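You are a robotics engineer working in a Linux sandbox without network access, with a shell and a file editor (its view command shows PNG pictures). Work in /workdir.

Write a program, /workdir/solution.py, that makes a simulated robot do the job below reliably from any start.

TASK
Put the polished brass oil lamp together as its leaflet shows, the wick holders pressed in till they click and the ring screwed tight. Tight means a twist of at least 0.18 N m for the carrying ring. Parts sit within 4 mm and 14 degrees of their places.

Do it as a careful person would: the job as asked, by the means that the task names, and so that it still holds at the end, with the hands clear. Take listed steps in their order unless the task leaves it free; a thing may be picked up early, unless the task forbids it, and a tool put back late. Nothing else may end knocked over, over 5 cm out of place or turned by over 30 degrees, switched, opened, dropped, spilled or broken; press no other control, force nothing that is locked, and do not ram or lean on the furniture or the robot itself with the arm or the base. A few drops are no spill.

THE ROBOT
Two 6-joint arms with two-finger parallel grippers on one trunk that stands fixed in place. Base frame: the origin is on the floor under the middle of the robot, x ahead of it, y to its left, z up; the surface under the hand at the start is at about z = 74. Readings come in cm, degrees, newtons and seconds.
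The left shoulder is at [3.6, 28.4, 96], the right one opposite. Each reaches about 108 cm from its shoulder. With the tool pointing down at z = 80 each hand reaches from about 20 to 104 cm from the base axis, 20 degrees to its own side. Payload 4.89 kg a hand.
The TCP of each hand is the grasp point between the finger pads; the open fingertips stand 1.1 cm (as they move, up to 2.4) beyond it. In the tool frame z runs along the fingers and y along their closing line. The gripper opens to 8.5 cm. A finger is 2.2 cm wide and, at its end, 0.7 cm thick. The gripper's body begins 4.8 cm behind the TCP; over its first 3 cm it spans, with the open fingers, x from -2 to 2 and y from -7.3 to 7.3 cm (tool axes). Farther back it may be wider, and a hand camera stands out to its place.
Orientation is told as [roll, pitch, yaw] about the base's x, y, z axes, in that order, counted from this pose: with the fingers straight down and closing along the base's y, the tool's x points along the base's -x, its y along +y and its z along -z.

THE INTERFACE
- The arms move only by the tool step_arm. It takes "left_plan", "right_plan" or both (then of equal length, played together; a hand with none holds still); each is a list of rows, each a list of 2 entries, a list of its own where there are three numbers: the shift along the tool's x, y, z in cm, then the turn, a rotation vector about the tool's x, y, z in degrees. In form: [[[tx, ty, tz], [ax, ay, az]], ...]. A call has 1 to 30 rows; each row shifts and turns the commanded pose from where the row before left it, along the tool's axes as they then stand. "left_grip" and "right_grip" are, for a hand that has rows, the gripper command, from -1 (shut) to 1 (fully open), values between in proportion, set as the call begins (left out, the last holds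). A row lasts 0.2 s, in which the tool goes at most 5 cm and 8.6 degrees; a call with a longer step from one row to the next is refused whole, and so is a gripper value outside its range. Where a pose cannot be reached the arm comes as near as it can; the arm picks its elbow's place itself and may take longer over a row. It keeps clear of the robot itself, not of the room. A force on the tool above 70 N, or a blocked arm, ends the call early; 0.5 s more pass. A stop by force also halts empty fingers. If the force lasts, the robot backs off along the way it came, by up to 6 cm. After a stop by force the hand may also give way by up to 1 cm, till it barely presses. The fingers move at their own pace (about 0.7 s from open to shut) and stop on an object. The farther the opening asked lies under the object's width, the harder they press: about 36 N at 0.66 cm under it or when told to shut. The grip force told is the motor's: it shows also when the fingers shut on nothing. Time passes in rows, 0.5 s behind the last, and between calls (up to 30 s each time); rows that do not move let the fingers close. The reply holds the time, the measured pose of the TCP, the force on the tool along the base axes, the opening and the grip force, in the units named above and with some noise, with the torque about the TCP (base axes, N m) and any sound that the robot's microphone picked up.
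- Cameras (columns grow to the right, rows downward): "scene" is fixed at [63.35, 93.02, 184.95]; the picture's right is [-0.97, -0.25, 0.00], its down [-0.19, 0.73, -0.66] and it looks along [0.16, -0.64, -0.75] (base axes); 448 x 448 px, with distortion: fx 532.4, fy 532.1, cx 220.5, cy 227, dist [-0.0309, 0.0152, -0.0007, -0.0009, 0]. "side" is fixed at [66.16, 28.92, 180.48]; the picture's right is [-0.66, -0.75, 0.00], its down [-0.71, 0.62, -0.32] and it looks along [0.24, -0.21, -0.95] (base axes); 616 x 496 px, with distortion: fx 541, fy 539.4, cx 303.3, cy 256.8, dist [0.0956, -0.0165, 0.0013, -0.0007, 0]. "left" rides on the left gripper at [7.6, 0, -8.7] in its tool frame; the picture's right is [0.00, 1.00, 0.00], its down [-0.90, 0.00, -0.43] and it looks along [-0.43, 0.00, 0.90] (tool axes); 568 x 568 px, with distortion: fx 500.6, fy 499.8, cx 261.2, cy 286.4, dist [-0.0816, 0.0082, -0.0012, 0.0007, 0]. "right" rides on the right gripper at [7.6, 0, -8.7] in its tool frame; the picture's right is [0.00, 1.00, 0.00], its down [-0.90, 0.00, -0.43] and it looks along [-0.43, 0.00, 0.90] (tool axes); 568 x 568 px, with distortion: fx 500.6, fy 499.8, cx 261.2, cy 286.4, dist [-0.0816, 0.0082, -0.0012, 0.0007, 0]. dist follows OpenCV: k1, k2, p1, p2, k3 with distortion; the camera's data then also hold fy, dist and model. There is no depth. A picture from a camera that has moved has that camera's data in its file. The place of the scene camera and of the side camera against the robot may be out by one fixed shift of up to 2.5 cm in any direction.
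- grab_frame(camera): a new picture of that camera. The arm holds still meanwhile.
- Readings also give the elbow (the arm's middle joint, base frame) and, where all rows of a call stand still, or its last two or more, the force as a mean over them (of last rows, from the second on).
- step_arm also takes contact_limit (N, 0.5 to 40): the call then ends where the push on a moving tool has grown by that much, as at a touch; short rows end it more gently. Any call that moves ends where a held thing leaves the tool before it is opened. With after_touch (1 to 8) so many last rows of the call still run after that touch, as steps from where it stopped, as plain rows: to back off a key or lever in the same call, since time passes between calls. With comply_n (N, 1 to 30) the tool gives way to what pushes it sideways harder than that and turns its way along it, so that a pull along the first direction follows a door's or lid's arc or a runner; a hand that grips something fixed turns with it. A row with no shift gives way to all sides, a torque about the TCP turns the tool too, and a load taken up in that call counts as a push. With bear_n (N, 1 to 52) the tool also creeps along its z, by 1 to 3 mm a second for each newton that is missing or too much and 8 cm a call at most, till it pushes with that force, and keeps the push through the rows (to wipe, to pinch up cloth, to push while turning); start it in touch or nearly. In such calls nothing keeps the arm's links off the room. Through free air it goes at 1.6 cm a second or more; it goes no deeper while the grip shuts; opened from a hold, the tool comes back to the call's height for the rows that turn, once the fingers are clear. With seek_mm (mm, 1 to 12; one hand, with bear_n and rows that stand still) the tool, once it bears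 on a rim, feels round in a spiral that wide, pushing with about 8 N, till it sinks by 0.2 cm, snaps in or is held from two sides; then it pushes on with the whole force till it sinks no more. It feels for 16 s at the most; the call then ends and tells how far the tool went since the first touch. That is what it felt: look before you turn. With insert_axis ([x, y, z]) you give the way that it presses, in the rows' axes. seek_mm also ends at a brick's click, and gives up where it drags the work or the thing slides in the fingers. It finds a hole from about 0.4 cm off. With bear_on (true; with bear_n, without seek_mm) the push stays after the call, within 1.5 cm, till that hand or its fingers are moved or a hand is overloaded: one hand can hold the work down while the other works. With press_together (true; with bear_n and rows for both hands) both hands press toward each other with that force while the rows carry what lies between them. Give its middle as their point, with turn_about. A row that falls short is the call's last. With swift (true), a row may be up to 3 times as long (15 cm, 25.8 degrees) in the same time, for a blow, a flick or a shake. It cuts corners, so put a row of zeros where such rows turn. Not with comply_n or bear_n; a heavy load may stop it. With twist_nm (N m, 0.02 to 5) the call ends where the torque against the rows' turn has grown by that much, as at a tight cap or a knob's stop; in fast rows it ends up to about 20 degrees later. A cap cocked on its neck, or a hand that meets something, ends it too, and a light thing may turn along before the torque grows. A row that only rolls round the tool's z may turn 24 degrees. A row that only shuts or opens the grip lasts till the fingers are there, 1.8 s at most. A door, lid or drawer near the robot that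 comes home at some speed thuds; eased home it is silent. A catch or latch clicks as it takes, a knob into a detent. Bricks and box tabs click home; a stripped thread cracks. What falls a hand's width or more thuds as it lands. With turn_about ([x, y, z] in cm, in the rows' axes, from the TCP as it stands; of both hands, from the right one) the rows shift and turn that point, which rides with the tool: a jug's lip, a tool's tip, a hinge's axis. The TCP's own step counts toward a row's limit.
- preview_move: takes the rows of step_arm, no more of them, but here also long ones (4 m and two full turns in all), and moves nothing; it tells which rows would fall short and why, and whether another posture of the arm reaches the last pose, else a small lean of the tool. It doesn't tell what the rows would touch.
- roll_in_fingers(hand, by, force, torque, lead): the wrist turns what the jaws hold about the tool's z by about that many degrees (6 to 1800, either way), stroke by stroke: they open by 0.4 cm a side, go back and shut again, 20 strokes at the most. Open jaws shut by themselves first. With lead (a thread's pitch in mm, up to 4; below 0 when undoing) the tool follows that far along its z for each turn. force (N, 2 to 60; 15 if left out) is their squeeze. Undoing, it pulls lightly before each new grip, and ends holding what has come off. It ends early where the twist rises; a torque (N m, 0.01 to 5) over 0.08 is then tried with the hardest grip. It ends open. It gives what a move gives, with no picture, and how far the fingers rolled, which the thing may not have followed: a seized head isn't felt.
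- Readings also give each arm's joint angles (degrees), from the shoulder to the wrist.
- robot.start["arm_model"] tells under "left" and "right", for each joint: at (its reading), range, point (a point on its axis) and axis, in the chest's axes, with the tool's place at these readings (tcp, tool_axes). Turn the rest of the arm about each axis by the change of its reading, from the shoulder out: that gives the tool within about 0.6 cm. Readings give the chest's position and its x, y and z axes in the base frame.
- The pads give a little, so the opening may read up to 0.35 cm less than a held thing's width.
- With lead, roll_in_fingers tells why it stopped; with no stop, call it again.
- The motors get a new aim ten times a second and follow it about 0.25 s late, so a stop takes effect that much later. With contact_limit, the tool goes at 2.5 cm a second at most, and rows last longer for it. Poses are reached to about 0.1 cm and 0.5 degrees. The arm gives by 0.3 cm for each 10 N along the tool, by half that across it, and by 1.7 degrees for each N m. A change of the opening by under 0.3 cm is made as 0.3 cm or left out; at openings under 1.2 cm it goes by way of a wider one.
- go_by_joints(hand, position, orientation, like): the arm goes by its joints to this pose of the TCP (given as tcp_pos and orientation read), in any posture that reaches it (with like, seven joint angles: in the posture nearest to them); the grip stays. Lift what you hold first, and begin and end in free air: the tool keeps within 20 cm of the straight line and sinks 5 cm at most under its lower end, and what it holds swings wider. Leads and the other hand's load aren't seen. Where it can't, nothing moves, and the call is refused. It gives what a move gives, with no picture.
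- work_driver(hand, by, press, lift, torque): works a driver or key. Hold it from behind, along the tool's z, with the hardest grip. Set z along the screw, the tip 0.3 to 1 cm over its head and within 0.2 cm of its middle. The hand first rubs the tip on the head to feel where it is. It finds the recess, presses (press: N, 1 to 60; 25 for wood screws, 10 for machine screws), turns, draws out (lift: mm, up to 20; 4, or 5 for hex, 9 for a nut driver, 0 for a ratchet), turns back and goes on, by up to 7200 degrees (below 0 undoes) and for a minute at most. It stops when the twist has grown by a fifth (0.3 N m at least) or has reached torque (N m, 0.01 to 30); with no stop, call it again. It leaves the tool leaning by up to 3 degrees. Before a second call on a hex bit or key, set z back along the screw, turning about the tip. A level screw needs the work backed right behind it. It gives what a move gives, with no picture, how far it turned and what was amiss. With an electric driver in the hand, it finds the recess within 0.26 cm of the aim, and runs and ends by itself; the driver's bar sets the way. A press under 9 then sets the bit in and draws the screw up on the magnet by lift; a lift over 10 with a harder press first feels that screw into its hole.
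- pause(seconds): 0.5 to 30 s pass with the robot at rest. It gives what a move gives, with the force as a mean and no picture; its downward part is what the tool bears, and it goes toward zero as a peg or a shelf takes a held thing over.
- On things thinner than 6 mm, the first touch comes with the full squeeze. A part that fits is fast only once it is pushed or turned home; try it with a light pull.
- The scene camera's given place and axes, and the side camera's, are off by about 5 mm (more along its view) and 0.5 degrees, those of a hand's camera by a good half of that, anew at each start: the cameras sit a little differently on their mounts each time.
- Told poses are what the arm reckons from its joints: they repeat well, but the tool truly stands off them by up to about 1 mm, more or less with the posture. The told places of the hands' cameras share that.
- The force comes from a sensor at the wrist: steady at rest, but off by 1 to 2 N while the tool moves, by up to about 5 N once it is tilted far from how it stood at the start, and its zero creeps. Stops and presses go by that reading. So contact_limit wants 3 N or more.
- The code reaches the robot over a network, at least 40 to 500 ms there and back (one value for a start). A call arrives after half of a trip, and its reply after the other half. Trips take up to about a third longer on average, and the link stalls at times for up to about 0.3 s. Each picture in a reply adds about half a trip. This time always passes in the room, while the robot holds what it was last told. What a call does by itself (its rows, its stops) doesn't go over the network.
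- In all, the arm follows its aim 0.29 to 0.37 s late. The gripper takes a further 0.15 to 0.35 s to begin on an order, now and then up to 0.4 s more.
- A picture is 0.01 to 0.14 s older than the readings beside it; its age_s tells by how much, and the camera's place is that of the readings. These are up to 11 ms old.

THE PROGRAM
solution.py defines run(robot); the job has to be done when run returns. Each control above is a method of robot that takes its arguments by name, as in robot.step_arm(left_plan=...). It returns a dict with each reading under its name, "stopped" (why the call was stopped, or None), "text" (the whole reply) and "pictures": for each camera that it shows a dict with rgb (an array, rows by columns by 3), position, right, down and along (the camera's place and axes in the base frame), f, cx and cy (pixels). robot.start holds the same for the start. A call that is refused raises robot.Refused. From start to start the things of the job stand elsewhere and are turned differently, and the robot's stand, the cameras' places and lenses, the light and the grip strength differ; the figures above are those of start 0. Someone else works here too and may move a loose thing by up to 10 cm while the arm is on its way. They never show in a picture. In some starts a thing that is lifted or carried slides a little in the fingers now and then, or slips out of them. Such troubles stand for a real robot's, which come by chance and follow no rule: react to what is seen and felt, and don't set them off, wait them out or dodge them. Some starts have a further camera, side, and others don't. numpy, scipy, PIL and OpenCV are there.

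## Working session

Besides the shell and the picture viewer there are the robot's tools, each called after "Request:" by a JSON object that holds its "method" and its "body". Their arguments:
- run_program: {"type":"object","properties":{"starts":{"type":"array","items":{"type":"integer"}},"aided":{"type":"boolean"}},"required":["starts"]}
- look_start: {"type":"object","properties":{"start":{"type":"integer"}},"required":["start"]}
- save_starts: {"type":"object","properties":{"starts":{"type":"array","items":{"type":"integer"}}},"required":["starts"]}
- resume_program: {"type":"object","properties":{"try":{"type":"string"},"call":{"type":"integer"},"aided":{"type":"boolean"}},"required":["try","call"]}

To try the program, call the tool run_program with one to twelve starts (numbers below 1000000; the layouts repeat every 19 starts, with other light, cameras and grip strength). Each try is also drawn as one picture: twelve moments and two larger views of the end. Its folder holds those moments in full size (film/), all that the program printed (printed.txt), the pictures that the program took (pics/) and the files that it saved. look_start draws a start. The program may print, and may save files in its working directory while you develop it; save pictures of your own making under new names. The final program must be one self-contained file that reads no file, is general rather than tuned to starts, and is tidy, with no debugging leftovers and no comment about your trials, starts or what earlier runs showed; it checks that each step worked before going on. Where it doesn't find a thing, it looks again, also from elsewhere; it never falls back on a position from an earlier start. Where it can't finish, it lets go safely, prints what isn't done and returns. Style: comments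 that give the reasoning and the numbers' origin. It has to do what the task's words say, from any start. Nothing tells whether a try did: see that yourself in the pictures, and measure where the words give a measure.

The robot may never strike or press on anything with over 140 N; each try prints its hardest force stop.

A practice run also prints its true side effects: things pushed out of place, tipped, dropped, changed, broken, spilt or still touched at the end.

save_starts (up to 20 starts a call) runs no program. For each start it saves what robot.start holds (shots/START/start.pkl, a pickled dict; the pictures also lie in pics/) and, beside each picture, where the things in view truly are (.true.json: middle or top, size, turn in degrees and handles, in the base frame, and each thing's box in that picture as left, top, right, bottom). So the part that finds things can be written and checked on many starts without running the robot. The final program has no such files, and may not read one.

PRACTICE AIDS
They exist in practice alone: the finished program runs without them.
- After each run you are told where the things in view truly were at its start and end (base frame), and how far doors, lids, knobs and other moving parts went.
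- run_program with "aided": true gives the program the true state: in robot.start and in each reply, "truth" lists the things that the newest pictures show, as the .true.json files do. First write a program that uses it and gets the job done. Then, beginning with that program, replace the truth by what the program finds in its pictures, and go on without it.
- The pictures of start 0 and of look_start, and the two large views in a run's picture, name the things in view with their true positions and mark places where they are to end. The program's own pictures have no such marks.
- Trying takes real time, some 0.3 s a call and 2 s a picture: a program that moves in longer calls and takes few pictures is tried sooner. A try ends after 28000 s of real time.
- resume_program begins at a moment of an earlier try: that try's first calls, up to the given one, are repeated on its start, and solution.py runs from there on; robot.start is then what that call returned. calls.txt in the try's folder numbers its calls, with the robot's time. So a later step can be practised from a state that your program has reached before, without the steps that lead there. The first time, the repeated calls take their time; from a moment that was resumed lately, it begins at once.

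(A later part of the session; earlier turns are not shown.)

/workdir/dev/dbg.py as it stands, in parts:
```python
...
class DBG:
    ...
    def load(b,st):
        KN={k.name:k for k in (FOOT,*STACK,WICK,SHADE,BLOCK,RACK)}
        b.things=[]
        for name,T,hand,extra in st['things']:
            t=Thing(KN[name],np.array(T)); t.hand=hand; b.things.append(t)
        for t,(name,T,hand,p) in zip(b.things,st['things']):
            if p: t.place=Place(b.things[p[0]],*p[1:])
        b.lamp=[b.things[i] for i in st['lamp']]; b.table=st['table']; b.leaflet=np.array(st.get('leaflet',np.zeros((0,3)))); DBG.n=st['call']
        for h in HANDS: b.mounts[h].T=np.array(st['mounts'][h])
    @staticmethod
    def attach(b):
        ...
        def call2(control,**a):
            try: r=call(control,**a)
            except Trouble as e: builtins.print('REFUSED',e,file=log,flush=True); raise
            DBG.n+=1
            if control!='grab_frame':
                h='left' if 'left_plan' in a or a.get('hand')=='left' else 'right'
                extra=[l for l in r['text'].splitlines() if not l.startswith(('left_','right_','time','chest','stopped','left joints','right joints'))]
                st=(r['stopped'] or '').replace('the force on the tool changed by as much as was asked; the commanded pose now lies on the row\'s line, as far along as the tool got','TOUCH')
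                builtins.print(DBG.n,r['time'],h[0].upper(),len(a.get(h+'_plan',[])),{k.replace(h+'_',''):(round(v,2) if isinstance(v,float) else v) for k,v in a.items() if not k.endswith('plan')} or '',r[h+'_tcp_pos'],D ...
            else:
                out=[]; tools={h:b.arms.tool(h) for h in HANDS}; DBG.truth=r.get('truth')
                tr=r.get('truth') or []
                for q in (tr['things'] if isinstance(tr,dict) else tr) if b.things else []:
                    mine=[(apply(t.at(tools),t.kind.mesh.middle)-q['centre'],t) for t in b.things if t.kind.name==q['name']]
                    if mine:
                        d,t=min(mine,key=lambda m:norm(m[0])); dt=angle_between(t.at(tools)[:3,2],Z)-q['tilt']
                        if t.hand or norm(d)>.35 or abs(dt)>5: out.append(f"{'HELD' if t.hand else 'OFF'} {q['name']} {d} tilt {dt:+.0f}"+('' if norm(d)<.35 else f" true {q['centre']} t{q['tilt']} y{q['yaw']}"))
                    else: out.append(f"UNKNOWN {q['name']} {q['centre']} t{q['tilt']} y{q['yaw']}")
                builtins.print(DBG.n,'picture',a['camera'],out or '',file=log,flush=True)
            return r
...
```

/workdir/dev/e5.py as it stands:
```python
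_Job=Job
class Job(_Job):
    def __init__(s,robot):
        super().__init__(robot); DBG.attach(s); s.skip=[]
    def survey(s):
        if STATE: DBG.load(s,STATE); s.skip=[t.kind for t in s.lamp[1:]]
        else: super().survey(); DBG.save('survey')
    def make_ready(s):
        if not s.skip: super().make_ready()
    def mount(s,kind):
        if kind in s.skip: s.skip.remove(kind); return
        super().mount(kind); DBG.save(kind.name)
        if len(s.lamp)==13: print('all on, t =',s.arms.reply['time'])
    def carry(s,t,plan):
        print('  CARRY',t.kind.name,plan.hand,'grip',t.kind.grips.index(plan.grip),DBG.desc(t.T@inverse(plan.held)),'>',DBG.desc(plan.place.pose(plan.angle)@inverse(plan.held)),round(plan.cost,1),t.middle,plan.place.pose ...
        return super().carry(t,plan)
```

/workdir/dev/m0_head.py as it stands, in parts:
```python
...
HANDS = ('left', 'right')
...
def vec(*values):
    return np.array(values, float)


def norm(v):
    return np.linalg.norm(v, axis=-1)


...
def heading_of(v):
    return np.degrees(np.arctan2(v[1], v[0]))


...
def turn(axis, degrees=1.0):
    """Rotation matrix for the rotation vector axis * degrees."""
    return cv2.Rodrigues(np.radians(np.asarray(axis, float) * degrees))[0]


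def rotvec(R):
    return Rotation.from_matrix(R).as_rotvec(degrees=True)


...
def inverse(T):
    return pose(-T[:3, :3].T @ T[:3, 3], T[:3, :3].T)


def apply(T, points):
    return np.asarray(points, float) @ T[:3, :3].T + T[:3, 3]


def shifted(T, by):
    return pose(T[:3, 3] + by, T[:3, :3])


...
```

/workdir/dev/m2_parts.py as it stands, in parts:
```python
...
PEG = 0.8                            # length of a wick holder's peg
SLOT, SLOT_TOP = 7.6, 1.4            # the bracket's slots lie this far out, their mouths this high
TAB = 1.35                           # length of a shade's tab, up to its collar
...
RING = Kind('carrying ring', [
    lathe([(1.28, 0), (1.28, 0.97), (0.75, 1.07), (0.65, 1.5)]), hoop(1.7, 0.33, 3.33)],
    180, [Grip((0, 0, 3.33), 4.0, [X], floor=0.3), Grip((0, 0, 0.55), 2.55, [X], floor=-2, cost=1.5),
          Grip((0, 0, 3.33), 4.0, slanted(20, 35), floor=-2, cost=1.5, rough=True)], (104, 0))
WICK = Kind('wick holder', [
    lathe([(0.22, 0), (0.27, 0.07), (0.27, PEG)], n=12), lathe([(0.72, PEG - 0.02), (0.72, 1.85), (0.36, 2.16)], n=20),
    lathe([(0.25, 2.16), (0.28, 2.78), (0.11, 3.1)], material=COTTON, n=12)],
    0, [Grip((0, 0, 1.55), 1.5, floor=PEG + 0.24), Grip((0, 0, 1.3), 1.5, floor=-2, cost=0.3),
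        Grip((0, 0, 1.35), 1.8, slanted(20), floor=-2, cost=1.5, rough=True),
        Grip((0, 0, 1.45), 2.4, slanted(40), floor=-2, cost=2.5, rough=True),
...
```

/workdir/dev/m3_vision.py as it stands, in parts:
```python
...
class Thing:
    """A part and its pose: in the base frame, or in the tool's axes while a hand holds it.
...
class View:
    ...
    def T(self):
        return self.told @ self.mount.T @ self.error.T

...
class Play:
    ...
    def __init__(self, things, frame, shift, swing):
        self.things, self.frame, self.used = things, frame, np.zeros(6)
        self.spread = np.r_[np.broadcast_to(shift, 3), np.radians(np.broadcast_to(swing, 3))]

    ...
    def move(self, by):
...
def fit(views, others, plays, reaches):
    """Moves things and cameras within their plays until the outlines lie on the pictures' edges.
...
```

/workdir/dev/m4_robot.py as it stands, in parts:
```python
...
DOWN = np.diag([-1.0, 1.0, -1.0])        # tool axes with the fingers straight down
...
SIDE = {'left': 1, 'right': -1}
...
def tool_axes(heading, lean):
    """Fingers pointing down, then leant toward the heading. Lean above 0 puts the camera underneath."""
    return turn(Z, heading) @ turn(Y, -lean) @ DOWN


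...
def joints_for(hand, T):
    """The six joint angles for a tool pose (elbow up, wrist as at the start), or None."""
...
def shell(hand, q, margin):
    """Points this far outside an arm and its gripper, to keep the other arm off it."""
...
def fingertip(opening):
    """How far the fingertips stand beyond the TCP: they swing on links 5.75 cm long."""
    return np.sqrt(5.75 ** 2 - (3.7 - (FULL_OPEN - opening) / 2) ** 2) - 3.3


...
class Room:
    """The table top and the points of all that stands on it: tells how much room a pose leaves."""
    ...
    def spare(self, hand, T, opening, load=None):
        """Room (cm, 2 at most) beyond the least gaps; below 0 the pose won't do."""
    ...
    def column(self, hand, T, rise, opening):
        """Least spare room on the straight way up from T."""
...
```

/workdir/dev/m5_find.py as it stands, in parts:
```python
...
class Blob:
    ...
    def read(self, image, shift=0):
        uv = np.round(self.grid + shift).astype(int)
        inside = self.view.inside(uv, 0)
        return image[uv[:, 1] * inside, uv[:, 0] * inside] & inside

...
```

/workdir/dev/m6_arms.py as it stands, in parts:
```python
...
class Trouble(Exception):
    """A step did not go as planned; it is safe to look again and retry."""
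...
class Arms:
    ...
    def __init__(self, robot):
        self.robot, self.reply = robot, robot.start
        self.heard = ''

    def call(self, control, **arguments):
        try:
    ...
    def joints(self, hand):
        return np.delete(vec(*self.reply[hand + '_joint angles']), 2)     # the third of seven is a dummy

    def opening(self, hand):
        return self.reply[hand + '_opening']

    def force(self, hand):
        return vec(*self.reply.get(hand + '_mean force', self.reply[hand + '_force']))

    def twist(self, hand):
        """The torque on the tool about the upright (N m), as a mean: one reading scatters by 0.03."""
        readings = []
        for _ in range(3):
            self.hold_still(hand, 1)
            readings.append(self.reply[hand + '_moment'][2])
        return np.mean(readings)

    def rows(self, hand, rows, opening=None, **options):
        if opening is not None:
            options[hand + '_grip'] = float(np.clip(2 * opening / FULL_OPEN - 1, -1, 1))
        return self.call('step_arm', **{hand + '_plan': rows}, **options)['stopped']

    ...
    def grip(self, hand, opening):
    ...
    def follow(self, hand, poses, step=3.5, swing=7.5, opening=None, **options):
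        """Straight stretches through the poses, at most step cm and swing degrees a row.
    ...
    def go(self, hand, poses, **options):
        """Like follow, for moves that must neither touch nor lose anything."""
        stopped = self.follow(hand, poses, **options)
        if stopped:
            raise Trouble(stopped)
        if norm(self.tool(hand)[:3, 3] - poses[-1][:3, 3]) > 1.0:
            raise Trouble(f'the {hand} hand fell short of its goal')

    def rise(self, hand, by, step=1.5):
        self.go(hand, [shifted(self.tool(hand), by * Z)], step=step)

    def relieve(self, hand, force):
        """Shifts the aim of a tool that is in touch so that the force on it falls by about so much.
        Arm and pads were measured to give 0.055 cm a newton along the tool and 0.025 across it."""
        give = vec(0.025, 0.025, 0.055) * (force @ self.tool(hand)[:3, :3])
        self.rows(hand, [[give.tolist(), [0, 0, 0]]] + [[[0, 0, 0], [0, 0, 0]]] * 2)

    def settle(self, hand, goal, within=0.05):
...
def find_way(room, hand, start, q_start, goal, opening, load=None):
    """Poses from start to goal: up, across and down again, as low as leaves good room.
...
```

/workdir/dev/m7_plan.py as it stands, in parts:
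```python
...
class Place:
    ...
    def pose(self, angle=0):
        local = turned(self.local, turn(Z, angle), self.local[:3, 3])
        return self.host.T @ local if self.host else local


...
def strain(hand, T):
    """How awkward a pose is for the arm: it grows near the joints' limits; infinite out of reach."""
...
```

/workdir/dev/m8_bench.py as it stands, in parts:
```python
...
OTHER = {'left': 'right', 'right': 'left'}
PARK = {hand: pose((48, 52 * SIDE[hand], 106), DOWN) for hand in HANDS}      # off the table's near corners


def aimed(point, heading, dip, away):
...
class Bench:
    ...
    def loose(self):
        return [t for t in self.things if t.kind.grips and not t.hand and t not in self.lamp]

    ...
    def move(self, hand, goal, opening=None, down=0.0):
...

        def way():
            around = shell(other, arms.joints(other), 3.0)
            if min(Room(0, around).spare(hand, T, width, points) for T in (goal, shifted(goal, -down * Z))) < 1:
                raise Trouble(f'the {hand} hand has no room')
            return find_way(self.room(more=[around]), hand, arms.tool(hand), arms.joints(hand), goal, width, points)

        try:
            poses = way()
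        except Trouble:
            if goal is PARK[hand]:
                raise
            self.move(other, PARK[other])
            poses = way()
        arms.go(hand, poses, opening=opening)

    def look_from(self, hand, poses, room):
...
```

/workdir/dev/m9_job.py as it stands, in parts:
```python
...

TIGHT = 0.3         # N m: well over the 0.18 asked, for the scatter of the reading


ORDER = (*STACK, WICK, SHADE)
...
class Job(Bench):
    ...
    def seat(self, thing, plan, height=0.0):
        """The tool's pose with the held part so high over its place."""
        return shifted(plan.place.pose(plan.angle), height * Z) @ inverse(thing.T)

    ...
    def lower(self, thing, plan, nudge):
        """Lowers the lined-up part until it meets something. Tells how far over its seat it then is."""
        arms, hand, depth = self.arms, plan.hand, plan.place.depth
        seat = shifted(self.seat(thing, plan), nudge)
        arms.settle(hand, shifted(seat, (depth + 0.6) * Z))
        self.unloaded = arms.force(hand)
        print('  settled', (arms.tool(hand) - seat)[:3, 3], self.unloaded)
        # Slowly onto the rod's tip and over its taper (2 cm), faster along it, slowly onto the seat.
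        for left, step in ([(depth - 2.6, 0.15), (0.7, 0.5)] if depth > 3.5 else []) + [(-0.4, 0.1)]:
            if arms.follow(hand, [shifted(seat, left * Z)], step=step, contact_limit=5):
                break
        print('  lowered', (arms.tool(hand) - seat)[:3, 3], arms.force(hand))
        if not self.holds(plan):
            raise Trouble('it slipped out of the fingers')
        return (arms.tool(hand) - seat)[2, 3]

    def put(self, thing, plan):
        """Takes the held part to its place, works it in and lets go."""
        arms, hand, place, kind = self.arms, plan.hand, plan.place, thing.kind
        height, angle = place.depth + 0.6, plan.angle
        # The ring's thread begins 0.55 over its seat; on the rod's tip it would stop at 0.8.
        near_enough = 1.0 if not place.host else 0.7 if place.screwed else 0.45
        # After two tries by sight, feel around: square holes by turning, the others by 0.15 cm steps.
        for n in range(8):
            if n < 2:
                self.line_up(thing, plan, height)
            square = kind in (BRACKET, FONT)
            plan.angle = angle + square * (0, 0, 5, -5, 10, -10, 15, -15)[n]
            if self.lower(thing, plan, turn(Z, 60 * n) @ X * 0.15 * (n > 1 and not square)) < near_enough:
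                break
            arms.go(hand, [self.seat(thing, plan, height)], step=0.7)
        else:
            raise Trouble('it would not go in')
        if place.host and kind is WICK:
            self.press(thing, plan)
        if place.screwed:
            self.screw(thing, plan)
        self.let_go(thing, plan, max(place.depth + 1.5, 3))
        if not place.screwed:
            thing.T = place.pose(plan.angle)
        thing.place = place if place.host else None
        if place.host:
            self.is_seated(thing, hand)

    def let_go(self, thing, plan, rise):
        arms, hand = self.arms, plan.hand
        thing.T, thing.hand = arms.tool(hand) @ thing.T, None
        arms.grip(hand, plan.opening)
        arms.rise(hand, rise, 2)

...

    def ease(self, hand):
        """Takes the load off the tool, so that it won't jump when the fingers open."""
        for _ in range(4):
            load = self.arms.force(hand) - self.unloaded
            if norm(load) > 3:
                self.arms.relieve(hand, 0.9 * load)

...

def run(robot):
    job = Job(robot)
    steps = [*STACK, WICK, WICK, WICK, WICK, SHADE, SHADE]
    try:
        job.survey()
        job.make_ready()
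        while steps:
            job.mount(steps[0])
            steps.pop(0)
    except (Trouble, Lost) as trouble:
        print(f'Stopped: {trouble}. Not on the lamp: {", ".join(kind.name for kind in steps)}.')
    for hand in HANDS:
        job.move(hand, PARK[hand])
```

```bash
cd /workdir/runs; for s in 1 2 3 4; do echo == $s; cat 011_start$s/printed.txt | cut -c1-200 | head -40; done; cd 011_start3; grep -E '^#' log.txt | grep -vE 'turn|twist|settled' | cut -c1-190 | head -120
```

```text
== 1
100 oil font: it is not where it was
342 wick holder: it did not click
428 wick holder: it did not click
460 wick holder: it slid too far in the fingers
470 Stopped: no hand can get the wick holder to its place. Not on the lamp: wick holder, wick holder, wick holder, lamp shade, lamp shade.
== 2
172 carrying ring: no free way for the left hand
410 wick holder: it slid too far in the fingers
419 Stopped: no hand can get the wick holder to its place. Not on the lamp: wick holder, wick holder, lamp shade, lamp shade.
== 3
45 baluster: stopped in row 5 (left hand): the held thing left the tool; the commanded pose is now the measured one
181 carrying ring: stopped in row 5 (left hand): the held thing left the tool; the commanded pose is now the measured one
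194 carrying ring: stopped in row 4 (left hand): the held thing left the tool; the commanded pose is now the measured one
364 wick holder: it did not click
420 wick holder: it did not click
475 wick holder: it did not click
630 Stopped: the wick holder would not go on. Not on the lamp: wick holder, wick holder, wick holder, wick holder, lamp shade, lamp shade.
== 4
366 wick holder: it slid too far in the fingers
372 Stopped: no hand can get the wick holder to its place. Not on the lamp: wick holder, wick holder, wick holder, lamp shade, lamp shade.
#   == state survey at call 38
#   CARRY baluster left grip 0 h1 l40 > h-16 l40 1.1 [74.9  33.66 76.36] [81.05 10.   76.65]
#   seen baluster [-0.07 -0.03  0.  ] 0.95 199
#   down None [ 0.03  0.06 -0.08]
# baluster: stopped in row 5 (left hand): the held thing left the tool; the commanded pose is now the measured one
#   CARRY baluster left grip 0 h109 l-44 > h-31 l53 1.6 [73.1  38.36 75.74] [81.05 10.   76.65]
#   seen baluster [-0.09 -0.01  0.  ] 0.92 166
#   down None [ 0.06  0.01 -0.01]
#   held 3.39 [ 0.03  0.07 -0.02] [ 1.23 -0.01 -0.  ] (0.7748917748917749, 231)
#   lined [-0.12  0.03 -0.04] [ 0.02 -0.1   0.41] [array([ 0.2,  1.6,  0.3, -0.1,  0. ,  0. ]), array([ 0.5,  0.3,  0.2, -0.1,  0.1,  0. ])] [array([  0.84, 226.  ]), array([  0.89, 185.  ])
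#   lowered [ 0.02 -0.02  0.03] [-0.9  0.9 -1.2]
#   seated [ 0.2  0.6 -0.8 -0.   0.3 -0.3] [0. 0. 0.] 0.0 0
#   == state baluster at call 70
#   CARRY drip pan left grip 0 h1 l32 > h-16 l32 1.3 [92.05 32.16 74.96] [80.9  10.12 81.21]
#   seen drip pan [-0.05  0.04  0.  ] 1.0 418
#   down None [0.04 0.03 0.02]
#   held 2.35 [0.04 0.09 0.05] [ 0.06  0.02 -0.  ] (0.9455958549222798, 386)
#   lined [ 0.16 -0.1   0.03] [ 0.1  -0.08  0.42] [array([-0.1, -0.1, -0.2, -0.2,  0. ,  0. ]), array([-0.1,  0. ,  0.7, -0.5, -0. ,  0. ])] [array([  0.94, 368.  ]), array([  0.99, 165.  ])
#   lowered [-0.02  0.06  0.05] [-0.7  0.4 -2.1]
#   seated [ 0.1  0.2  0.  -0.4 -1.4 -0.1] [ 0.    0.01 -0.02] 0.99 185
#   == state drip pan at call 91
#   CARRY shade bracket right grip 0 h77 l36 > h89 l36 2.0 [62.19 42.3  74.76] [81.02 10.02 83.02]
#   seen shade bracket [-0.04 -0.11  0.  ] 0.99 315
#   down None [-0.02  0.08  0.07]
#   held 2.49 [-0.   -0.01  0.04] [ 0.25  0.01 -0.09] (0.9795158286778398, 537)
#   lined [-0.06 -0.05 -0.01] [-0.03 -0.14 -0.27] [array([-0.3, -0.7,  0.2,  0.2,  0. , -0. ]), array([-0.8,  0.1, -0.5,  0.2, -0.1,  0.2])] [array([  0.97, 434.  ]), array([0., 0.]), array(
#   lowered [-0.01 -0.03  0.08] [0.5 0.4 0.7]
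#   seated [ 0.1  0.  -0.3 -0.1  0.1  0.5] [-0.02  0.    0.01] 1.0 50
#   == state shade bracket at call 114
#   CARRY oil font right grip 0 h15 l32 > h-1 l32 1.4 [ 90.45 -13.75  75.87] [80.98  9.96 84.42]
#   seen oil font [-0.05  0.06  0.  ] 0.85 941
#   down None [-0.06  0.01  0.02]
#   held 5.77 [-0.15  0.02  0.08] [0.07 0.05 0.55] (0.693034238488784, 847)
#   lined [-0.14  0.06  0.07] [ 0.14 -0.03  0.12] [array([ 0.4, -0.4, -0.2, -0.2, -0. , -0.2]), array([-1.1,  0.1, -0.3,  0.6, -0.1,  0.1])] [array([  0.7, 846. ]), array([ 0.8, 76. ]), arra
#   lowered [-0.05 -0.01  0.06] [ 0.  -0.9 -2.1]
#   seated [ 0.1  0.1  0.9  1.3 -0.6  0. ] [-0.02 -0.01  0.02] 0.97 485
#   == state oil font at call 135
#   CARRY font lid left grip 0 h-15 l0 > h-16 l-0 0.7 [68.8  11.05 76.16] [80.89 10.   88.1 ]
#   seen font lid [0.04 0.02 0.  ] 0.84 179
#   down None [ 0.04 -0.01  0.04]
#   held 2.75 [0.   0.06 0.02] [-0.24 -0.68 -0.  ] (0.8164556962025317, 158)
#   lined [ 0.14  0.02 -0.08] [-0.07  0.09 -0.07] [array([-0.3,  0.2,  0.7,  0.1, -0. ,  0. ]), array([ 0. ,  0.9, -0.1, -0.4,  0.1,  0. ])] [array([  0.8, 180. ]), array([ 1., 70.]), array(
#   lowered [-0.01 -0.01  0.05] [-0.3  0.6  0.2]
#   seated [ 0.1  0.1 -0.1  0.   0.   0. ] [-0.   -0.    0.05] 0.98 56
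#   == state font lid at call 157
#   CARRY carrying ring left grip 0 h-22 l0 > h0 l-0 3.1 [60.91 21.14 74.95] [65.4 24.  75.6]
#   seen carrying ring [0.04 0.04 0.  ] 1.0 233
#   down None [-0.07 -0.01 -0.06]
#   held 3.92 [ 0.01 -0.01  0.05] [-0.66  0.28  1.15] (0.953405017921147, 279)
#   lined [ 0.09  0.03 -0.01] [-0.94 -0.03  0.21] [array([ 0.1, -0.1, -0.7, -0. ,  0. ,  1.4])] [array([  0.95, 277.  ])]
#   lowered [ 0.04  0.02 -0.02] [-0.2  0.2  0.1]
#   CARRY carrying ring left grip 0 h0 l-48 > h0 l56 2.2 [68.   24.   74.95] [68.   24.   74.05]
#   seen carrying ring [ 0.17 -0.04  0.  ] 0.98 248
#   down None [0.05 0.06 0.  ]
# carrying ring: stopped in row 5 (left hand): the held thing left the tool; the commanded pose is now the measured one
#   CARRY carrying ring left grip 0 h15 l-56 > h0 l48 2.3 [70.51 25.14 74.95] [68.   24.   74.05]
#   seen carrying ring [0.06 0.04 0.  ] 0.97 258
#   down None [-0.01 -0.02  0.01]
#   held 3.92 [-0.02 -0.09 -0.  ] [ 0.01 -0.08 -0.02] (0.9835526315789473, 304)
# carrying ring: stopped in row 4 (left hand): the held thing left the tool; the commanded pose is now the measured one
#   CARRY carrying ring left grip 0 h13 l0 > h-16 l-0 0.7 [68.74 25.06 76.73] [80.98 10.05 92.3 ]
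#   seen carrying ring [-0.01  0.03  0.  ] 0.96 199
#   down None [0.03 0.03 0.06]
#   held 3.92 [-0.01  0.03  0.  ] [ 0.04  0.05 -0.11] (0.9015151515151515, 264)
#   lined [ 0.02 -0.01 -0.06] [-0.08  0.27 -0.  ] [array([-0.1,  0.5,  0.3,  0.2, -0.1, -0.1]), array([-0. ,  0.7,  0.2, -0.3,  0.2,  0.3])] [array([  0.91, 224.  ]), array([ 1., 72.]), arra
#   lowered [ 0.03 -0.01  0.62] [-0.1 -0.6  0.3]
#   seated [-0.  -0.3  0.1 -0.4  0.2 -0.7] [ 0. -0.  0.] 0.03 139
#   == state carrying ring at call 328
#   CARRY wick holder left grip 0 h91 l-8 > h-47 l82 2.5 [71.59 -4.36 74.77] [85.13 13.94 87.1 ]
#   seen wick holder [-0.03  0.08  0.  ] 1.0 79
#   down None [-0.01  0.03  0.03]
#   held 1.48 [-0.    0.06 -0.01] [ 0.34  0.05 -0.  ] (0.9150943396226415, 106)
#   lined [-0.02 -0.03 -0.05] [-0.19  0.21 -0.57] [array([-0. ,  1.9,  0.1,  0.4, -0. ,  0. ]), array([0.4, 0.5, 0.5, 0. , 0.1, 0.1])] [array([  0.81, 100.  ]), array([  0.66, 216.  ]), arra
#   lowered [-0.03  0.01  0.13] [-1.4  1.2 -1.6]
#   press [-0.03  0.01  0.13] [-0.1 -0.5  0.7] 
#   press [-0.03  0.02  0.12] [ 0.14 -0.15  2.63] 
#   press [-0.03 -0.01  0.11] [-0.58  1.33  4.86] 
#   press [-0.04  0.    0.1 ] [0.05 0.04 6.95] 
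#   press [-0.05  0.01  0.1 ] [ 0.22 -0.13  9.13] 
#   press [-0.02  0.    0.09] [-2.54  1.24 11.62] 
#   press [-0.04  0.02  0.08] [ 0.13  0.   14.14] 
#   press [-0.06  0.04  0.08] [ 0.45 -0.15 16.45] 
#   press [-0.07  0.02  0.07] [-0.11  1.28 19.  ] 
#   press [-0.09  0.03  0.05] [ 0.76 -0.07 21.36] 
#   press [-0.04  0.02 -0.  ] [-1.21  0.8  21.26] 
#   press [-0.07  0.03 -0.17] [ 0.72 -0.21 20.92] 
#   press [-0.07  0.01 -0.22] [-0.42  0.24 21.47] 
#   press [-0.04  0.02 -0.32] [-0.55 -0.39 22.  ] 
#   eased [-0.05  0.03 -0.36] [ 0.17 -0.08  1.12]
# wick holder: it did not click
#   swept 0.38 [-0.64 -0.05  0.28] [ 0.02 -4.61 -0.13] 0.1134020618556701 (0.6847826086956522, 92)
#   lined [-0.03 -0.42  0.2 ] [-4.61 -0.13 -0.15] [array([0., 0., 0., 0., 0., 0.])] [array([ 0.68, 92.  ])]
#   lined [-0.   -0.04 -0.01] [ 1.04  0.03 -0.09] [array([-0.2, -0.2,  0. , -0.1,  0.4,  0. ])] [array([ 0.68, 91.  ])]
#   lowered [ 0.01 -0.06 -0.16] [-1.1  0.3  2.7]
#   CARRY wick holder left grip 0 h91 l-8 > h-47 l82 3.2 [71.59 -4.36 74.77] [85.15 13.95 87.06]
#   seen wick holder [ 0.   -0.23  0.  ] 0.96 80
#   down None [-0.01 -0.01 -0.03]
#   held 1.48 [ 0.05  0.07 -0.01] [-0.05 -0.04 -0.  ] (0.88, 100)
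#   lined [-0.02 -0.07 -0.02] [ 0.13  0.3  -0.05] [array([-0. ,  1.8,  0.2,  0.2, -0.1,  0. ]), array([0.3, 0.3, 0.5, 0.1, 0. , 0. ])] [array([  0.79, 100.  ]), array([  0.63, 213.  ]), arra
#   lowered [-0.04  0.05  0.72] [-0.9  2.5 -2.7]
#   lined [-0.01  0.01  0.03] [0.23 0.03 0.05] [array([ 0.1, -0.8, -0.2, -0.2, -0.1,  0. ]), array([0.4, 0.4, 0.4, 0. , 0.1, 0.1])] [array([ 0.76, 99.  ]), array([  0.64, 227.  ]), array([1.
#   lowered [-0.    0.01  0.72] [-1.   1.8 -2.9]
#   lowered [ 0.   -0.03  0.14] [-0.3  1.5 -1.1]
#   press [-0.07  0.1   0.14] [ 0.8 -0.6  1.7] 
#   press [-0.07  0.1   0.14] [ 0.39 -0.46  3.24] 
#   press [-0.08  0.1   0.13] [ 0.37 -0.43  5.5 ] 
#   press [-0.06  0.05  0.13] [-0.27  0.93  7.61] 
#   press [-0.06  0.05  0.12] [ 0.29 -0.36  9.66] 
#   press [-0.02  0.06  0.11] [-1.43 -0.72 11.52] 
#   press [-0.02  0.07  0.1 ] [ 0.26 -0.36 13.56] 
#   press [0.02 0.05 0.11] [-0.66  1.27 15.62] 
#   press [-0.    0.06  0.1 ] [ 0.33 -0.23 17.55] 
#   press [-0.    0.05  0.09] [-0.22  1.2  19.84] 
#   press [-0.02  0.06  0.07] [ 0.59 -0.25 22.29] 
#   press [ 0.01  0.07 -0.05] [-1.36  0.71 22.76] 
#   press [-0.02  0.09 -0.22] [ 0.64 -0.27 22.79] 
#   press [-0.03  0.07 -0.24] [-0.06  1.1  22.77] 
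#   eased [-0.03  0.06 -0.33] [ 0.05 -0.34  2.83]
# wick holder: it did not click
#   swept 0.4 [-0.49 -0.04  0.1 ] [ 0.01 -1.94 -0.07] 0.16666666666666666 (0.7391304347826086, 92)
```

```bash
cd /workdir/runs; for s in 1 2 3 4; do echo == $s; grep -E '^#   (turn|twist)' 011_start$s/log.txt | cut -c1-150 | awk '/turn/{print} /twist /{ if ($2=="twist") printf "%s/%s ", $3, $5} END{print ""}' | sed 's/stopped in row//' ; done
```

```text
== 1
#   turn 0 None 0.58 [-4.7  3.1  2. ] [0.14, -0.15, 0.05] -99.4
#   turn 1 None 0.46 [0.6 3.3 2.6] [-0.02, -0.3, 0.04] -99.7
#   turn 2 None 0.26 [-4.   3.6  3. ] [0.0, -0.24, 0.05] -100.1
#   turn 3 None 0.12 [3.8 1.6 2.6] [-0.01, -0.27, 0.03] -100.3
#   turn 4 None -0.02 [-3.3 -0.6  2.5] [0.03, -0.22, 0.03] -100.0
#   turn 5 None -0.25 [3.  0.1 1.9] [0.02, -0.22, 0.04] -100.5
#   turn 6 None -0.44 [-1.6  1.2  3.9] [0.01, -0.22, 0.03] -100.2
#   turn 7 None -0.71 [ 2.9 -1.3  2.6] [0.05, -0.22, 0.05] -100.3
#   turn 8 None -0.85 [-3.3  2.6  3.2] [0.1, -0.08, 0.03] -100.1
#   turn 9 None -0.96 [ 2.3 -0.9  2.7] [0.01, -0.28, 0.03] -100.0
#   turn 10 None -1.1 [-2.6  1.5  3.4] [0.02, -0.26, 0.04] -99.8
#   turn 11 None -1.31 [ 2.  -1.4  2.7] [0.05, -0.3, 0.04] -100.1
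#   turn 12  9 (left hand): the torque grew by the amount  -1.41 [ 0.6 -0.7  0.5] [0.07, 0.04, -0.12] 6.6
-0.08/7.0 0.11/4.5 0.097/1.5 0.117/-1.5 0.127/-4.5 0.14/-7.7 0.157/-10.5 0.18/-13.6 0.13/-16.5 0.153/-19.7 0.13/-22.6 0.267/-25.4 0.29/-28.4 0.24/-31.3 0.333/-34.4 
== 2
#   turn 0 None 0.56 [ 5.4 -1.3  2.2] [0.14, 0.09, 0.03] -100.5
#   turn 1 None 0.31 [-1.4 -1.6  4.2] [0.16, 0.3, 0.03] -99.8
#   turn 2 None -0.02 [ 4.3 -2.8  2.3] [0.18, 0.02, 0.02] -100.0
#   turn 3 None -0.26 [-4.6 -0.5  5.1] [0.28, 0.19, 0.02] -99.9
#   turn 4 None -0.5 [ 4.3 -2.   2.8] [0.18, 0.1, 0.01] -100.2
#   turn 5 None -0.7 [-1.4 -0.2  3.4] [0.37, 0.23, 0.02] -100.0
#   turn 6 None -0.94 [ 1.6 -0.2  4.2] [0.14, 0.21, 0.03] -100.1
#   turn 7 None -1.13 [-1.5  1.1  3.7] [0.27, 0.21, 0.01] -100.3
#   turn 8 None -1.37 [ 0.3 -0.7  4.8] [0.22, 0.18, 0.02] -99.8
#   turn 9 None -1.64 [-1.   1.2  3.3] [0.23, 0.17, 0.02] -100.1
#   turn 10 None -1.87 [ 3.4 -2.4  3. ] [0.11, 0.07, 0.01] -100.2
#   turn 11 None -2.13 [-4.9  0.8  2.8] [0.07, -0.06, 0.03] -100.2
#   turn 12  6 (left hand): the torque grew by the amount  -2.35 [ 0.  -0.2  0.9] [0.08, 0.04, -0.18] 37.5
-0.133/37.9 0.113/35.6 0.16/32.4 0.163/29.5 0.16/26.4 0.207/23.6 0.23/20.7 0.25/17.5 0.27/14.8 0.313/11.9 
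== 3
#   turn 0 None 0.59 [ 1.7 -5.8  2.6] [-0.02, -0.05, 0.06] -99.6
#   turn 1 None 0.41 [-4.4  0.3  2.3] [-0.07, -0.04, 0.04] -99.9
#   turn 2 None 0.24 [ 0.3 -2.8  4.2] [-0.01, -0.22, 0.05] -100.0
#   turn 3 None 0.07 [-3.  -0.5  3.1] [-0.04, -0.04, 0.05] -99.8
#   turn 4 None -0.12 [2.5 0.1 2.6] [-0.01, -0.26, 0.06] -100.2
#   turn 5 None -0.24 [-3.4 -0.5  4.6] [0.0, -0.06, 0.05] -100.2
#   turn 6 None -0.45 [ 4.4 -2.1  2.6] [0.0, -0.22, 0.05] -99.9
#   turn 7 None -0.65 [-1.   0.4  3.9] [-0.04, -0.02, 0.05] -100.3
#   turn 8 None -0.84 [1.7 0.4 3.8] [0.01, -0.21, 0.05] -100.0
#   turn 9 None -1.02 [-2.9  2.6  3.9] [0.0, -0.21, 0.04] -100.2
#   turn 10 None -1.23 [ 4.2 -1.7  4.5] [-0.01, -0.18, 0.05] -100.2
#   turn 11 None -1.41 [-3.3 -0.1  4.5] [-0.05, -0.02, 0.05] -100.1
#   turn 12  10 (left hand): the torque grew by the amount -1.58 [-0.1  0.3  0.9] [0.0, -0.02, -0.1] -0.1
-0.067/0.1 0.12/-2.4 0.107/-5.6 0.13/-8.6 0.137/-11.6 0.143/-14.5 0.18/-17.4 0.2/-20.4 0.23/-23.3 0.217/-26.4 0.26/-29.2 0.25/-32.3 0.307/-35.1 
== 4
#   turn 0 None 0.51 [-0.9  3.3  1.8] [-0.01, -0.25, 0.05] -99.7
#   turn 1 None 0.41 [ 4.  -0.9  3.1] [-0.16, -0.35, 0.02] -100.3
#   turn 2 None 0.21 [-2.6  3.   3.5] [-0.04, -0.23, 0.02] -100.3
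#   turn 3 None 0.04 [ 4.5 -0.3  2.1] [-0.18, -0.4, 0.02] -100.1
#   turn 4 None -0.11 [-2.5  2.7  3.5] [-0.04, -0.22, 0.03] -100.1
#   turn 5 None -0.29 [ 0.7 -1.2  4.2] [-0.17, -0.3, 0.02] -100.0
#   turn 6 None -0.46 [-1.5  0.4  3.5] [-0.02, -0.21, 0.02] -99.9
#   turn 7 None -0.63 [ 1.4 -1.3  2.8] [-0.24, -0.42, 0.03] -100.3
#   turn 8 None -0.76 [-3.4 -0.4  3.5] [-0.08, -0.2, 0.03] -99.8
#   turn 9 None -0.94 [ 4.1 -0.2  2.4] [-0.27, -0.38, 0.01] -100.4
#   turn 10 None -1.11 [0.4 0.2 4. ] [-0.08, -0.03, 0.02] -100.1
#   turn 11 None -1.29 [3.3 0.6 4.1] [-0.23, -0.37, 0.01] -100.4
#   turn 12  10 (left hand): the torque grew by the amount -1.47 [ 0.4 -0.5  1.2] [-0.05, -0.03, -0.13] -0.3
-0.093/0.0 0.093/-2.6 0.107/-5.4 0.117/-8.4 0.13/-11.5 0.13/-14.5 0.153/-17.5 0.167/-20.4 0.193/-23.2 0.167/-26.1 0.167/-29.2 0.273/-32.3 0.27/-35.1 0.393/-38.0 
```

```bash
cd /workdir/runs; grep -n -E 'not where|no free way' 011_start1/log.txt 011_start2/log.txt | cut -c1-100; grep -B8 -A6 'not where' 011_start1/log.txt | sed "s/'UNKNOWN oil lamp leaflet[^']*',\?//" | cut -c1-260; echo; grep -B8 -A3 'no free way' 011_start2/log.txt | sed "s/'UNKNOWN oil lamp leaflet[^']*',\?//" | cut -c1-260
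```

```text
011_start1/log.txt:131:# oil font: it is not where it was
011_start2/log.txt:230:# carrying ring: no free way for the left hand
97 picture left []
#   seated [-0.1  0.1  0.   0.6 -0.1  0. ] [ 0.    0.01 -0.07] 1.0 33
#   == state shade bracket at call 97
#   CARRY oil font left grip 0 h2 l32 > h-0 l32 1.5 [65.32 -0.38 75.84] [81.    4.98 84.41]
98 210.0 R 21  [47.88, -51.92, 106.01] h-0 l-0 F [0.3, -0.6, -0.2] [0.09, 0.04, 0.0] 8.52  
99 215.6 L 23 {'grip': 0.88} [64.73, -0.42, 81.98] h2 l32 F [0.8, 0.4, -1.8] [-0.01, -0.01, -0.04] 8.04  
100 picture left ['OFF oil font [ 0.82 -5.78  0.04] tilt +0 true [64.5, 5.4, 75.8] t0 y90.0']
#   seen oil font [0. 0. 0.] 0.01 898
# oil font: it is not where it was
101 218.4 L 8 {'grip': 1.0} [55.38, -0.35, 99.12] h-0 l3 F [0.7, -0.5, -0.7] [0.08, 0.11, 0.02] 8.52  
102 picture left ['UNKNOWN oil font [64.0, 9.1, 75.8] t0 y89.0']
#   CARRY oil font right grip 0 h-1 l28 > h-0 l28 1.4 [64.    9.09 75.84] [81.    4.98 84.41]
103 224.3 L 20  [47.8, 51.98, 106.07] h0 l0 F [0.2, -0.7, 0.3] [0.12, 0.02, 0.03] 8.52  
104 230.6 R 27 {'grip': 0.88} [63.51, 9.07, 82.55] h-1 l28 F [-1.3, -0.9, 0.4] [0.08, -0.18, 0.13] 8.04  
105 picture right 

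167 370.6 L 4 {'contact_limit': 5} [72.65, -0.57, 76.41] h-157 l-52 F [1.7, 0.3, -2.3] [0.09, 0.07, 0.09] 6.2  
#   down None [0.03 0.02 0.04]
168 372.7 L 1 {'grip': -1.0} [72.64, -0.57, 76.41] h-157 l-52 F [1.65, 0.18, -2.39] [0.12, 0.05, 0.13] 3.92  
169 373.6 L 1  [72.64, -0.57, 76.41] h-157 l-52 F [1.7, 0.15, -2.41] [0.09, 0.07, 0.1] 3.92  
170 375.4 L 5  [72.63, -0.57, 81.42] h-157 l-52 F [1.7, -0.5, -4.6] [0.2, -0.09, 0.17] 3.92  
171 picture left ['HELD carrying ring [0.09 0.01 0.02] tilt +1', ]
#   held 3.92 [-0.01 -0.1  -0.03] [-0.49 -0.13  0.03] (0.95578231292517, 294)
172 377.1 R 1  [48.03, -52.01, 106.0] h0 l0 F [0.8, 0.3, -0.2] [-0.03, 0.11, 0.0] 8.53  
# carrying ring: no free way for the left hand
173 378.4 L 1  [72.49, -0.57, 78.13] h-157 l-53 F [1.2, 0.8, -2.9] [-0.01, 0.05, 0.03] 3.92  
174 379.8 L 3  [72.5, -0.54, 77.04] h-157 l-52 F [1.7, 0.1, -3.2] [0.08, 0.04, 0.13] 3.92  
175 picture left ['HELD carrying ring [ 0.12  0.07 -0.04] tilt -0', ]
```

```bash
cd /workdir/dev; cat > t1.py <<'E'
exec(open('lib.py').read())
for s in (1,2,4):
    f=open(f'/workdir/runs/011_start{s}/looks.pkl','rb'); L=[]
    while True:
        try: L.append(pickle.load(f))
        except EOFError: break
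    print(s,[(l['call'],'%.0e'%np.abs(l['things'][l['lamp'][0]][1][:3,:3].T@l['things'][l['lamp'][0]][1][:3,:3]-np.eye(3)).max()) for l in L if l['lamp']][::4])
E
python3 t1.py; sed -n 205,232p ../runs/011_start2/log.txt | sed "s/'UNKNOWN oil lamp leaflet[^']*',\?//" | cut -c1-200 | grep -E 'CARRY|state'
```

```text
1 [(40, '8e-19'), (59, '9e-16'), (71, '5e-15'), (90, '2e-13'), (102, '9e-12'), (116, '9e-12'), (137, '4e-10'), (157, '2e-08'), (178, '2e-08'), (317, '9e-07'), (349, '8e-06'), (368, '8e-06'), (405, '3e-04'), (443, '3e-03'), (456, '3e-02')]
2 [(40, '2e-16'), (63, '2e-16'), (77, '9e-15'), (95, '8e-14'), (109, '4e-13'), (130, '2e-11'), (148, '8e-10'), (165, '4e-08'), (188, '4e-08'), (209, '4e-08'), (325, '2e-06'), (339, '1e-05'), (374, '7e-04'), (404, '3e-02')]
4 [(40, '2e-19'), (57, '3e-15'), (73, '1e-13'), (86, '5e-12'), (103, '5e-11'), (120, '2e-09'), (133, '1e-07'), (151, '9e-07'), (171, '4e-06'), (306, '4e-05'), (320, '2e-04'), (350, '8e-02'), (365, '5e-01')]
#   == state font lid at call 162
#   CARRY carrying ring left grip 0 h-157 l-52 > h0 l52 3.4 [74.17  0.14 74.91] [86.   -2.   74.01]
```

```bash
cd /workdir/dev; python3 - <<'E'
import re
def sub(f,a,b):
    s=open(f).read(); assert s.count(a)==1,(f,a,s.count(a)); open(f,'w').write(s.replace(a,b))
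sub('m3_vision.py',"""        self.things, self.frame, self.used = things, frame, np.zeros(6)
""","""        # The frame is squared up, or its rounding errors would multiply from fit to fit.
        self.things, self.frame, self.used = things, pose(frame[:3, 3], turn(rotvec(frame[:3, :3]))), np.zeros(6)
""")
sub('m6_arms.py',"""        self.heard = ''

    def call""","""        self.heard, self.unloaded = '', {}

    def call""")
sub('m6_arms.py',"""    def twist(self, hand):""","""    def tare(self, hand):
        \"\"\"Notes the force reading in free air: its zero creeps, and shifts with the tool's tilt.\"\"\"
        self.unloaded[hand] = self.force(hand)

    def load(self, hand):
        return self.force(hand) - self.unloaded[hand]

    def twist(self, hand):""")
sub('m6_arms.py',"""        Arm and pads were measured to give 0.055 cm a newton along the tool and 0.025 across it.\"\"\"
        give = vec(0.025, 0.025, 0.055) * (force @ self.tool(hand)[:3, :3])
        self.rows(hand, [[give.tolist(), [0, 0, 0]]] + [[[0, 0, 0], [0, 0, 0]]] * 2)
""","""        The outstretched arm was measured to give 0.045 cm a newton upward and 0.02 sideways.\"\"\"
        give = (vec(0.018, 0.018, 0.045) * force) @ self.tool(hand)[:3, :3]
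        self.rows(hand, [[(give / 2).tolist(), [0, 0, 0]]] * 2 + [[[0, 0, 0], [0, 0, 0]]] * 2)
""")
sub('m8_bench.py',"""        def way():
            around = shell(other, arms.joints(other), 3.0)
            if min(Room(0, around).spare(hand, T, width, points) for T in (goal, shifted(goal, -down * Z))) < 1:
                raise Trouble(f'the {hand} hand has no room')
            return find_way(self.room(more=[around]), hand, arms.tool(hand), arms.joints(hand), goal, width, points)

        try:
            poses = way()
        except Trouble:
            if goal is PARK[hand]:
                raise
            self.move(other, PARK[other])
            poses = way()
        arms.go(hand, poses, opening=opening)
""","""        def way(*stops):
            around = shell(other, arms.joints(other), 3.0)
            if min(Room(0, around).spare(hand, T, width, points) for T in (goal, shifted(goal, -down * Z))) < 1:
                raise Trouble(f'the {hand} hand has no room')
            room, poses, q = self.room(more=[around]), [arms.tool(hand)], arms.joints(hand)
            for stop in (*stops, goal):
                poses += find_way(room, hand, poses[-1], q, stop, width, points)
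                q = joints_for(hand, stop)
            return poses[1:]

        try:
            poses = way()
        except Trouble:
            if goal is PARK[hand]:
                raise
            self.move(other, PARK[other])
            try:
                poses = way()
            except Trouble:
                poses = way(CLEARING[hand])
        arms.go(hand, poses, opening=opening)
""")
sub('m8_bench.py',"""off the table's near corners
""","""off the table's near corners
CLEARING = {hand: pose((60, 20 * SIDE[hand], 104), DOWN) for hand in HANDS}  # where the wrist can turn freely
""")
s=open('m9_job.py').read()
a=s.index("    def ease(self, hand):"); b=s.index("def run(robot):")
s=s[:a]+'''    # -------------------------------------------------------------- making fast

    def straddle(self, thing, hand):
        """A tool pose, near the present one, in which the fingers bear on a wick holder's shoulder with the
        wick between them: level, by their lower edges, or upright, by their tips. Slanted, they would slide off."""
        room, now, tip = self.room([thing]), self.arms.tool(hand), fingertip(STRADDLE)
        ways = [(lean, (1.1, 0, tip - 0.9)) for lean in (90, 84, 78)] + [(lean, (0, 0, tip)) for lean in (0, 10, -10)]
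        tools = [pose(apply(thing.T, WICK_SHOULDER * Z), tool_axes(heading, lean)) @ pose(-vec(*contact))
                 for lean, contact in ways for heading in heading_of(now[:3, 1]) + np.arange(0, 360, 15)]
        for tool in sorted(tools, key=lambda T: strain(hand, T) + norm(rotvec(now[:3, :3].T @ T[:3, :3])) / 40):
            if room.column(hand, shifted(tool, -0.3 * Z), 2, 2.2) >= 0:
                return tool
        raise Trouble('there is no room to press it')

    def press(self, thing, hand):
        """Pushes a wick holder down in its socket until it clicks. That may take 45 N, and a grip slips on
        the polished brass at about 22. The push grows by steps and is kept free of side loads, for the
        foot is loose."""
        arms, tool = self.arms, self.straddle(thing, hand)
        self.move(hand, shifted(tool, 0.7 * Z))
        arms.grip(hand, STRADDLE)
        arms.tare(hand)
        arms.follow(hand, [shifted(tool, -0.6 * Z)], step=0.1, contact_limit=5)
        for _ in range(14):
            load = arms.load(hand)
            print('  press', (arms.tool(hand) - tool)[:3, 3], load, arms.opening(hand), arms.heard)
            if arms.heard or load[2] > 52 or arms.tool(hand)[2, 3] < tool[2, 3] - 1:
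                break
            arms.relieve(hand, vec(load[0], load[1], -6))
        for _ in range(6):
            if arms.load(hand)[2] > 4:
                arms.relieve(hand, np.minimum(arms.load(hand), 15))
                print('  eased', (arms.tool(hand) - tool)[:3, 3], arms.load(hand))
        arms.grip(hand, 2.2)
        arms.rise(hand, 2)
        if not arms.heard:
            raise Trouble('it did not click')

    def tighten(self, hand):
        """Turns the ring on in small steps. From its first bite the twist grows by about 0.006 N m a degree."""
        arms = self.arms
        for n in range(14):
            arms.rows(hand, [[[0, 0, 0], [0, 0, 2]]] * 2)
            twist = arms.twist(hand)
            print('  twist', round(twist, 3), arms.joints(hand)[5], arms.heard)
            if twist > TIGHT or (n > 3 and twist < 0.07):
                break
        return twist > TIGHT - 0.06

    def screw(self, thing, plan):
        """Screws the ring down in half turns, after each of which the fingers find it as before.
        Each ends with the last joint at -100 degrees, which leaves it 70 for the tightening."""
        arms, hand = self.arms, plan.hand
        self.move(OTHER[hand], PARK[OTHER[hand]])
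        level = self.seat(thing, plan)[2, 3]
        for stroke in range(24):
            way = arms.joints(hand)[5] + 100
            if way > 3:
                count = int(np.ceil(way / 15))
                stopped = arms.rows(hand, [[[0, 0, 0], [0, 0, way / count]]] * count, twist_nm=0.1, bear_n=3)
                print('  turn', stroke, stopped and stopped[:60], round(arms.tool(hand)[2, 3] - level, 2), arms.load(hand), arms.reply[hand + '_moment'], arms.joints(hand)[5])
                if stopped and self.tighten(hand):
                    return
                if stopped:
                    continue
            load = arms.load(hand)
            arms.grip(hand, plan.grip.width + 1.2)
            # A side load shows that the tool's axis lies off the rod's, by half of what the arm gave.
            drift = 0.01 * load * (1, 1, 0) * (norm(load[:2]) > 2.5)
            # The ring sinks by its pitch of about 0.1 cm a turn; the hand must not sink faster.
            drift[2] = level + max(THREAD - 0.05 * stroke, 0) - arms.tool(hand)[2, 3]
            arms.rows(hand, [[(drift @ arms.tool(hand)[:3, :3]).tolist(), [0, 0, 0]]] + [[[0, 0, 0], [0, 0, -22.5]]] * 8)
            if abs(arms.grip(hand, 0) - plan.grip.width) > 0.5:
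                raise Trouble('the fingers lost it while screwing')
        raise Trouble('it would not get tight')


'''+s[b:]
open('m9_job.py','w').write(s)
sub('m9_job.py',"""        self.unloaded = arms.force(hand)
        print('  settled', (arms.tool(hand) - seat)[:3, 3], self.unloaded)""","""        arms.tare(hand)
        print('  settled', (arms.tool(hand) - seat)[:3, 3], arms.force(hand))""")
sub('m9_job.py',"""        if place.host and kind is WICK:
            self.press(thing, plan)
        if place.screwed:
            self.screw(thing, plan)
        self.let_go(thing, plan, max(place.depth + 1.5, 3))
        if not place.screwed:
            thing.T = place.pose(plan.angle)
        thing.place = place if place.host else None
        if place.host:
""","""        if place.screwed:
            self.screw(thing, plan)
            plan.angle = heading_of((inverse(place.pose()) @ arms.tool(hand) @ thing.T)[:3, 0])
        pressed = place.host and kind is WICK
        self.let_go(thing, plan, 1.5 if pressed else max(place.depth + 1.5, 3))
        thing.T, thing.place = place.pose(plan.angle), place if place.host else None
        if pressed:
            self.press(thing, hand)
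        if place.host:
""")
sub('m9_job.py',"""        height, angle = place.depth + 0.6, plan.angle
""","""        height, angle, arms.heard = place.depth + 0.6, plan.angle, ''
""")
sub('m9_job.py',"""scatter of the reading

""","""scatter of the reading
STRADDLE = 0.85     # an opening that clears the wick, which is 0.56 thick
""")
sub('m2_parts.py',"""SLOT, SLOT_TOP =""","""WICK_SHOULDER = 2.1                  # level of its shoulder, next to the wick
THREAD = 0.55                        # the ring's thread takes this far over its seat
SLOT, SLOT_TOP =""")
sub('dbg.py',"""            t=Thing(KN[name],np.array(T)); t.hand=hand; b.things.append(t)""","""            T=np.array(T); t=Thing(KN[name],pose(T[:3,3],turn(rotvec(T[:3,:3])))); t.hand=hand; b.things.append(t)""")
sub('dbg.py',"""        for h in HANDS: b.mounts[h].T=""","""        for t in b.lamp:
            if t.kind is RING: t.T[:3,3]=t.place.pose()[:3,3]
        for h in HANDS: b.mounts[h].T=""")
sub('dbg.py',"""                    else: out.append(f"UNKNOWN {q['name']} {q['centre']} t{q['tilt']} y{q['yaw']}")
                builtins.print(DBG.n,'picture',a['camera'],out or '',file=log,flush=True)""","""                    elif 'leaflet' not in q['name']: out.append(f"UNKNOWN {q['name']} {q['centre']} t{q['tilt']} y{q['yaw']}")
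                new=[o for o in out if o not in DBG.looks]; DBG.looks+=new
                builtins.print(DBG.n,'picture',a['camera'],*new,file=log,flush=True)""")
E
./mk.sh e5.py ../runs/011_start3/state_328.pkl; grep -n -A3 'state carrying ring' ../runs/011_start3/log.txt | cut -c1-200; sed -n 326,330p ../runs/011_start3/calls.txt | cut -c1-150
```

```text
429:#   == state carrying ring at call 328
430-#   CARRY wick holder left grip 0 h91 l-8 > h-47 l82 2.5 [71.59 -4.36 74.77] [85.13 13.94 87.1 ]
431-329 661.7 L 28 {'grip': -0.13} [71.53, -3.38, 81.73] h91 l-8 F [-0.2, 0.6, -0.8] [-0.07, -0.03, 0.01] 3.77  
432-330 picture left ['OFF carrying ring [-0.06  0.15 -1.52] tilt +0 true [81.1, 10.0, 94.9] t0 y40.0', 'UNKNOWN oil lamp leaflet [115.1, 8.7, 87.3] t0 y-99.0']
326 645.7 s step_arm
327 647.0 s step_arm
328 647.0 s grab_frame
329 661.7 s step_arm
330 661.8 s grab_frame
```

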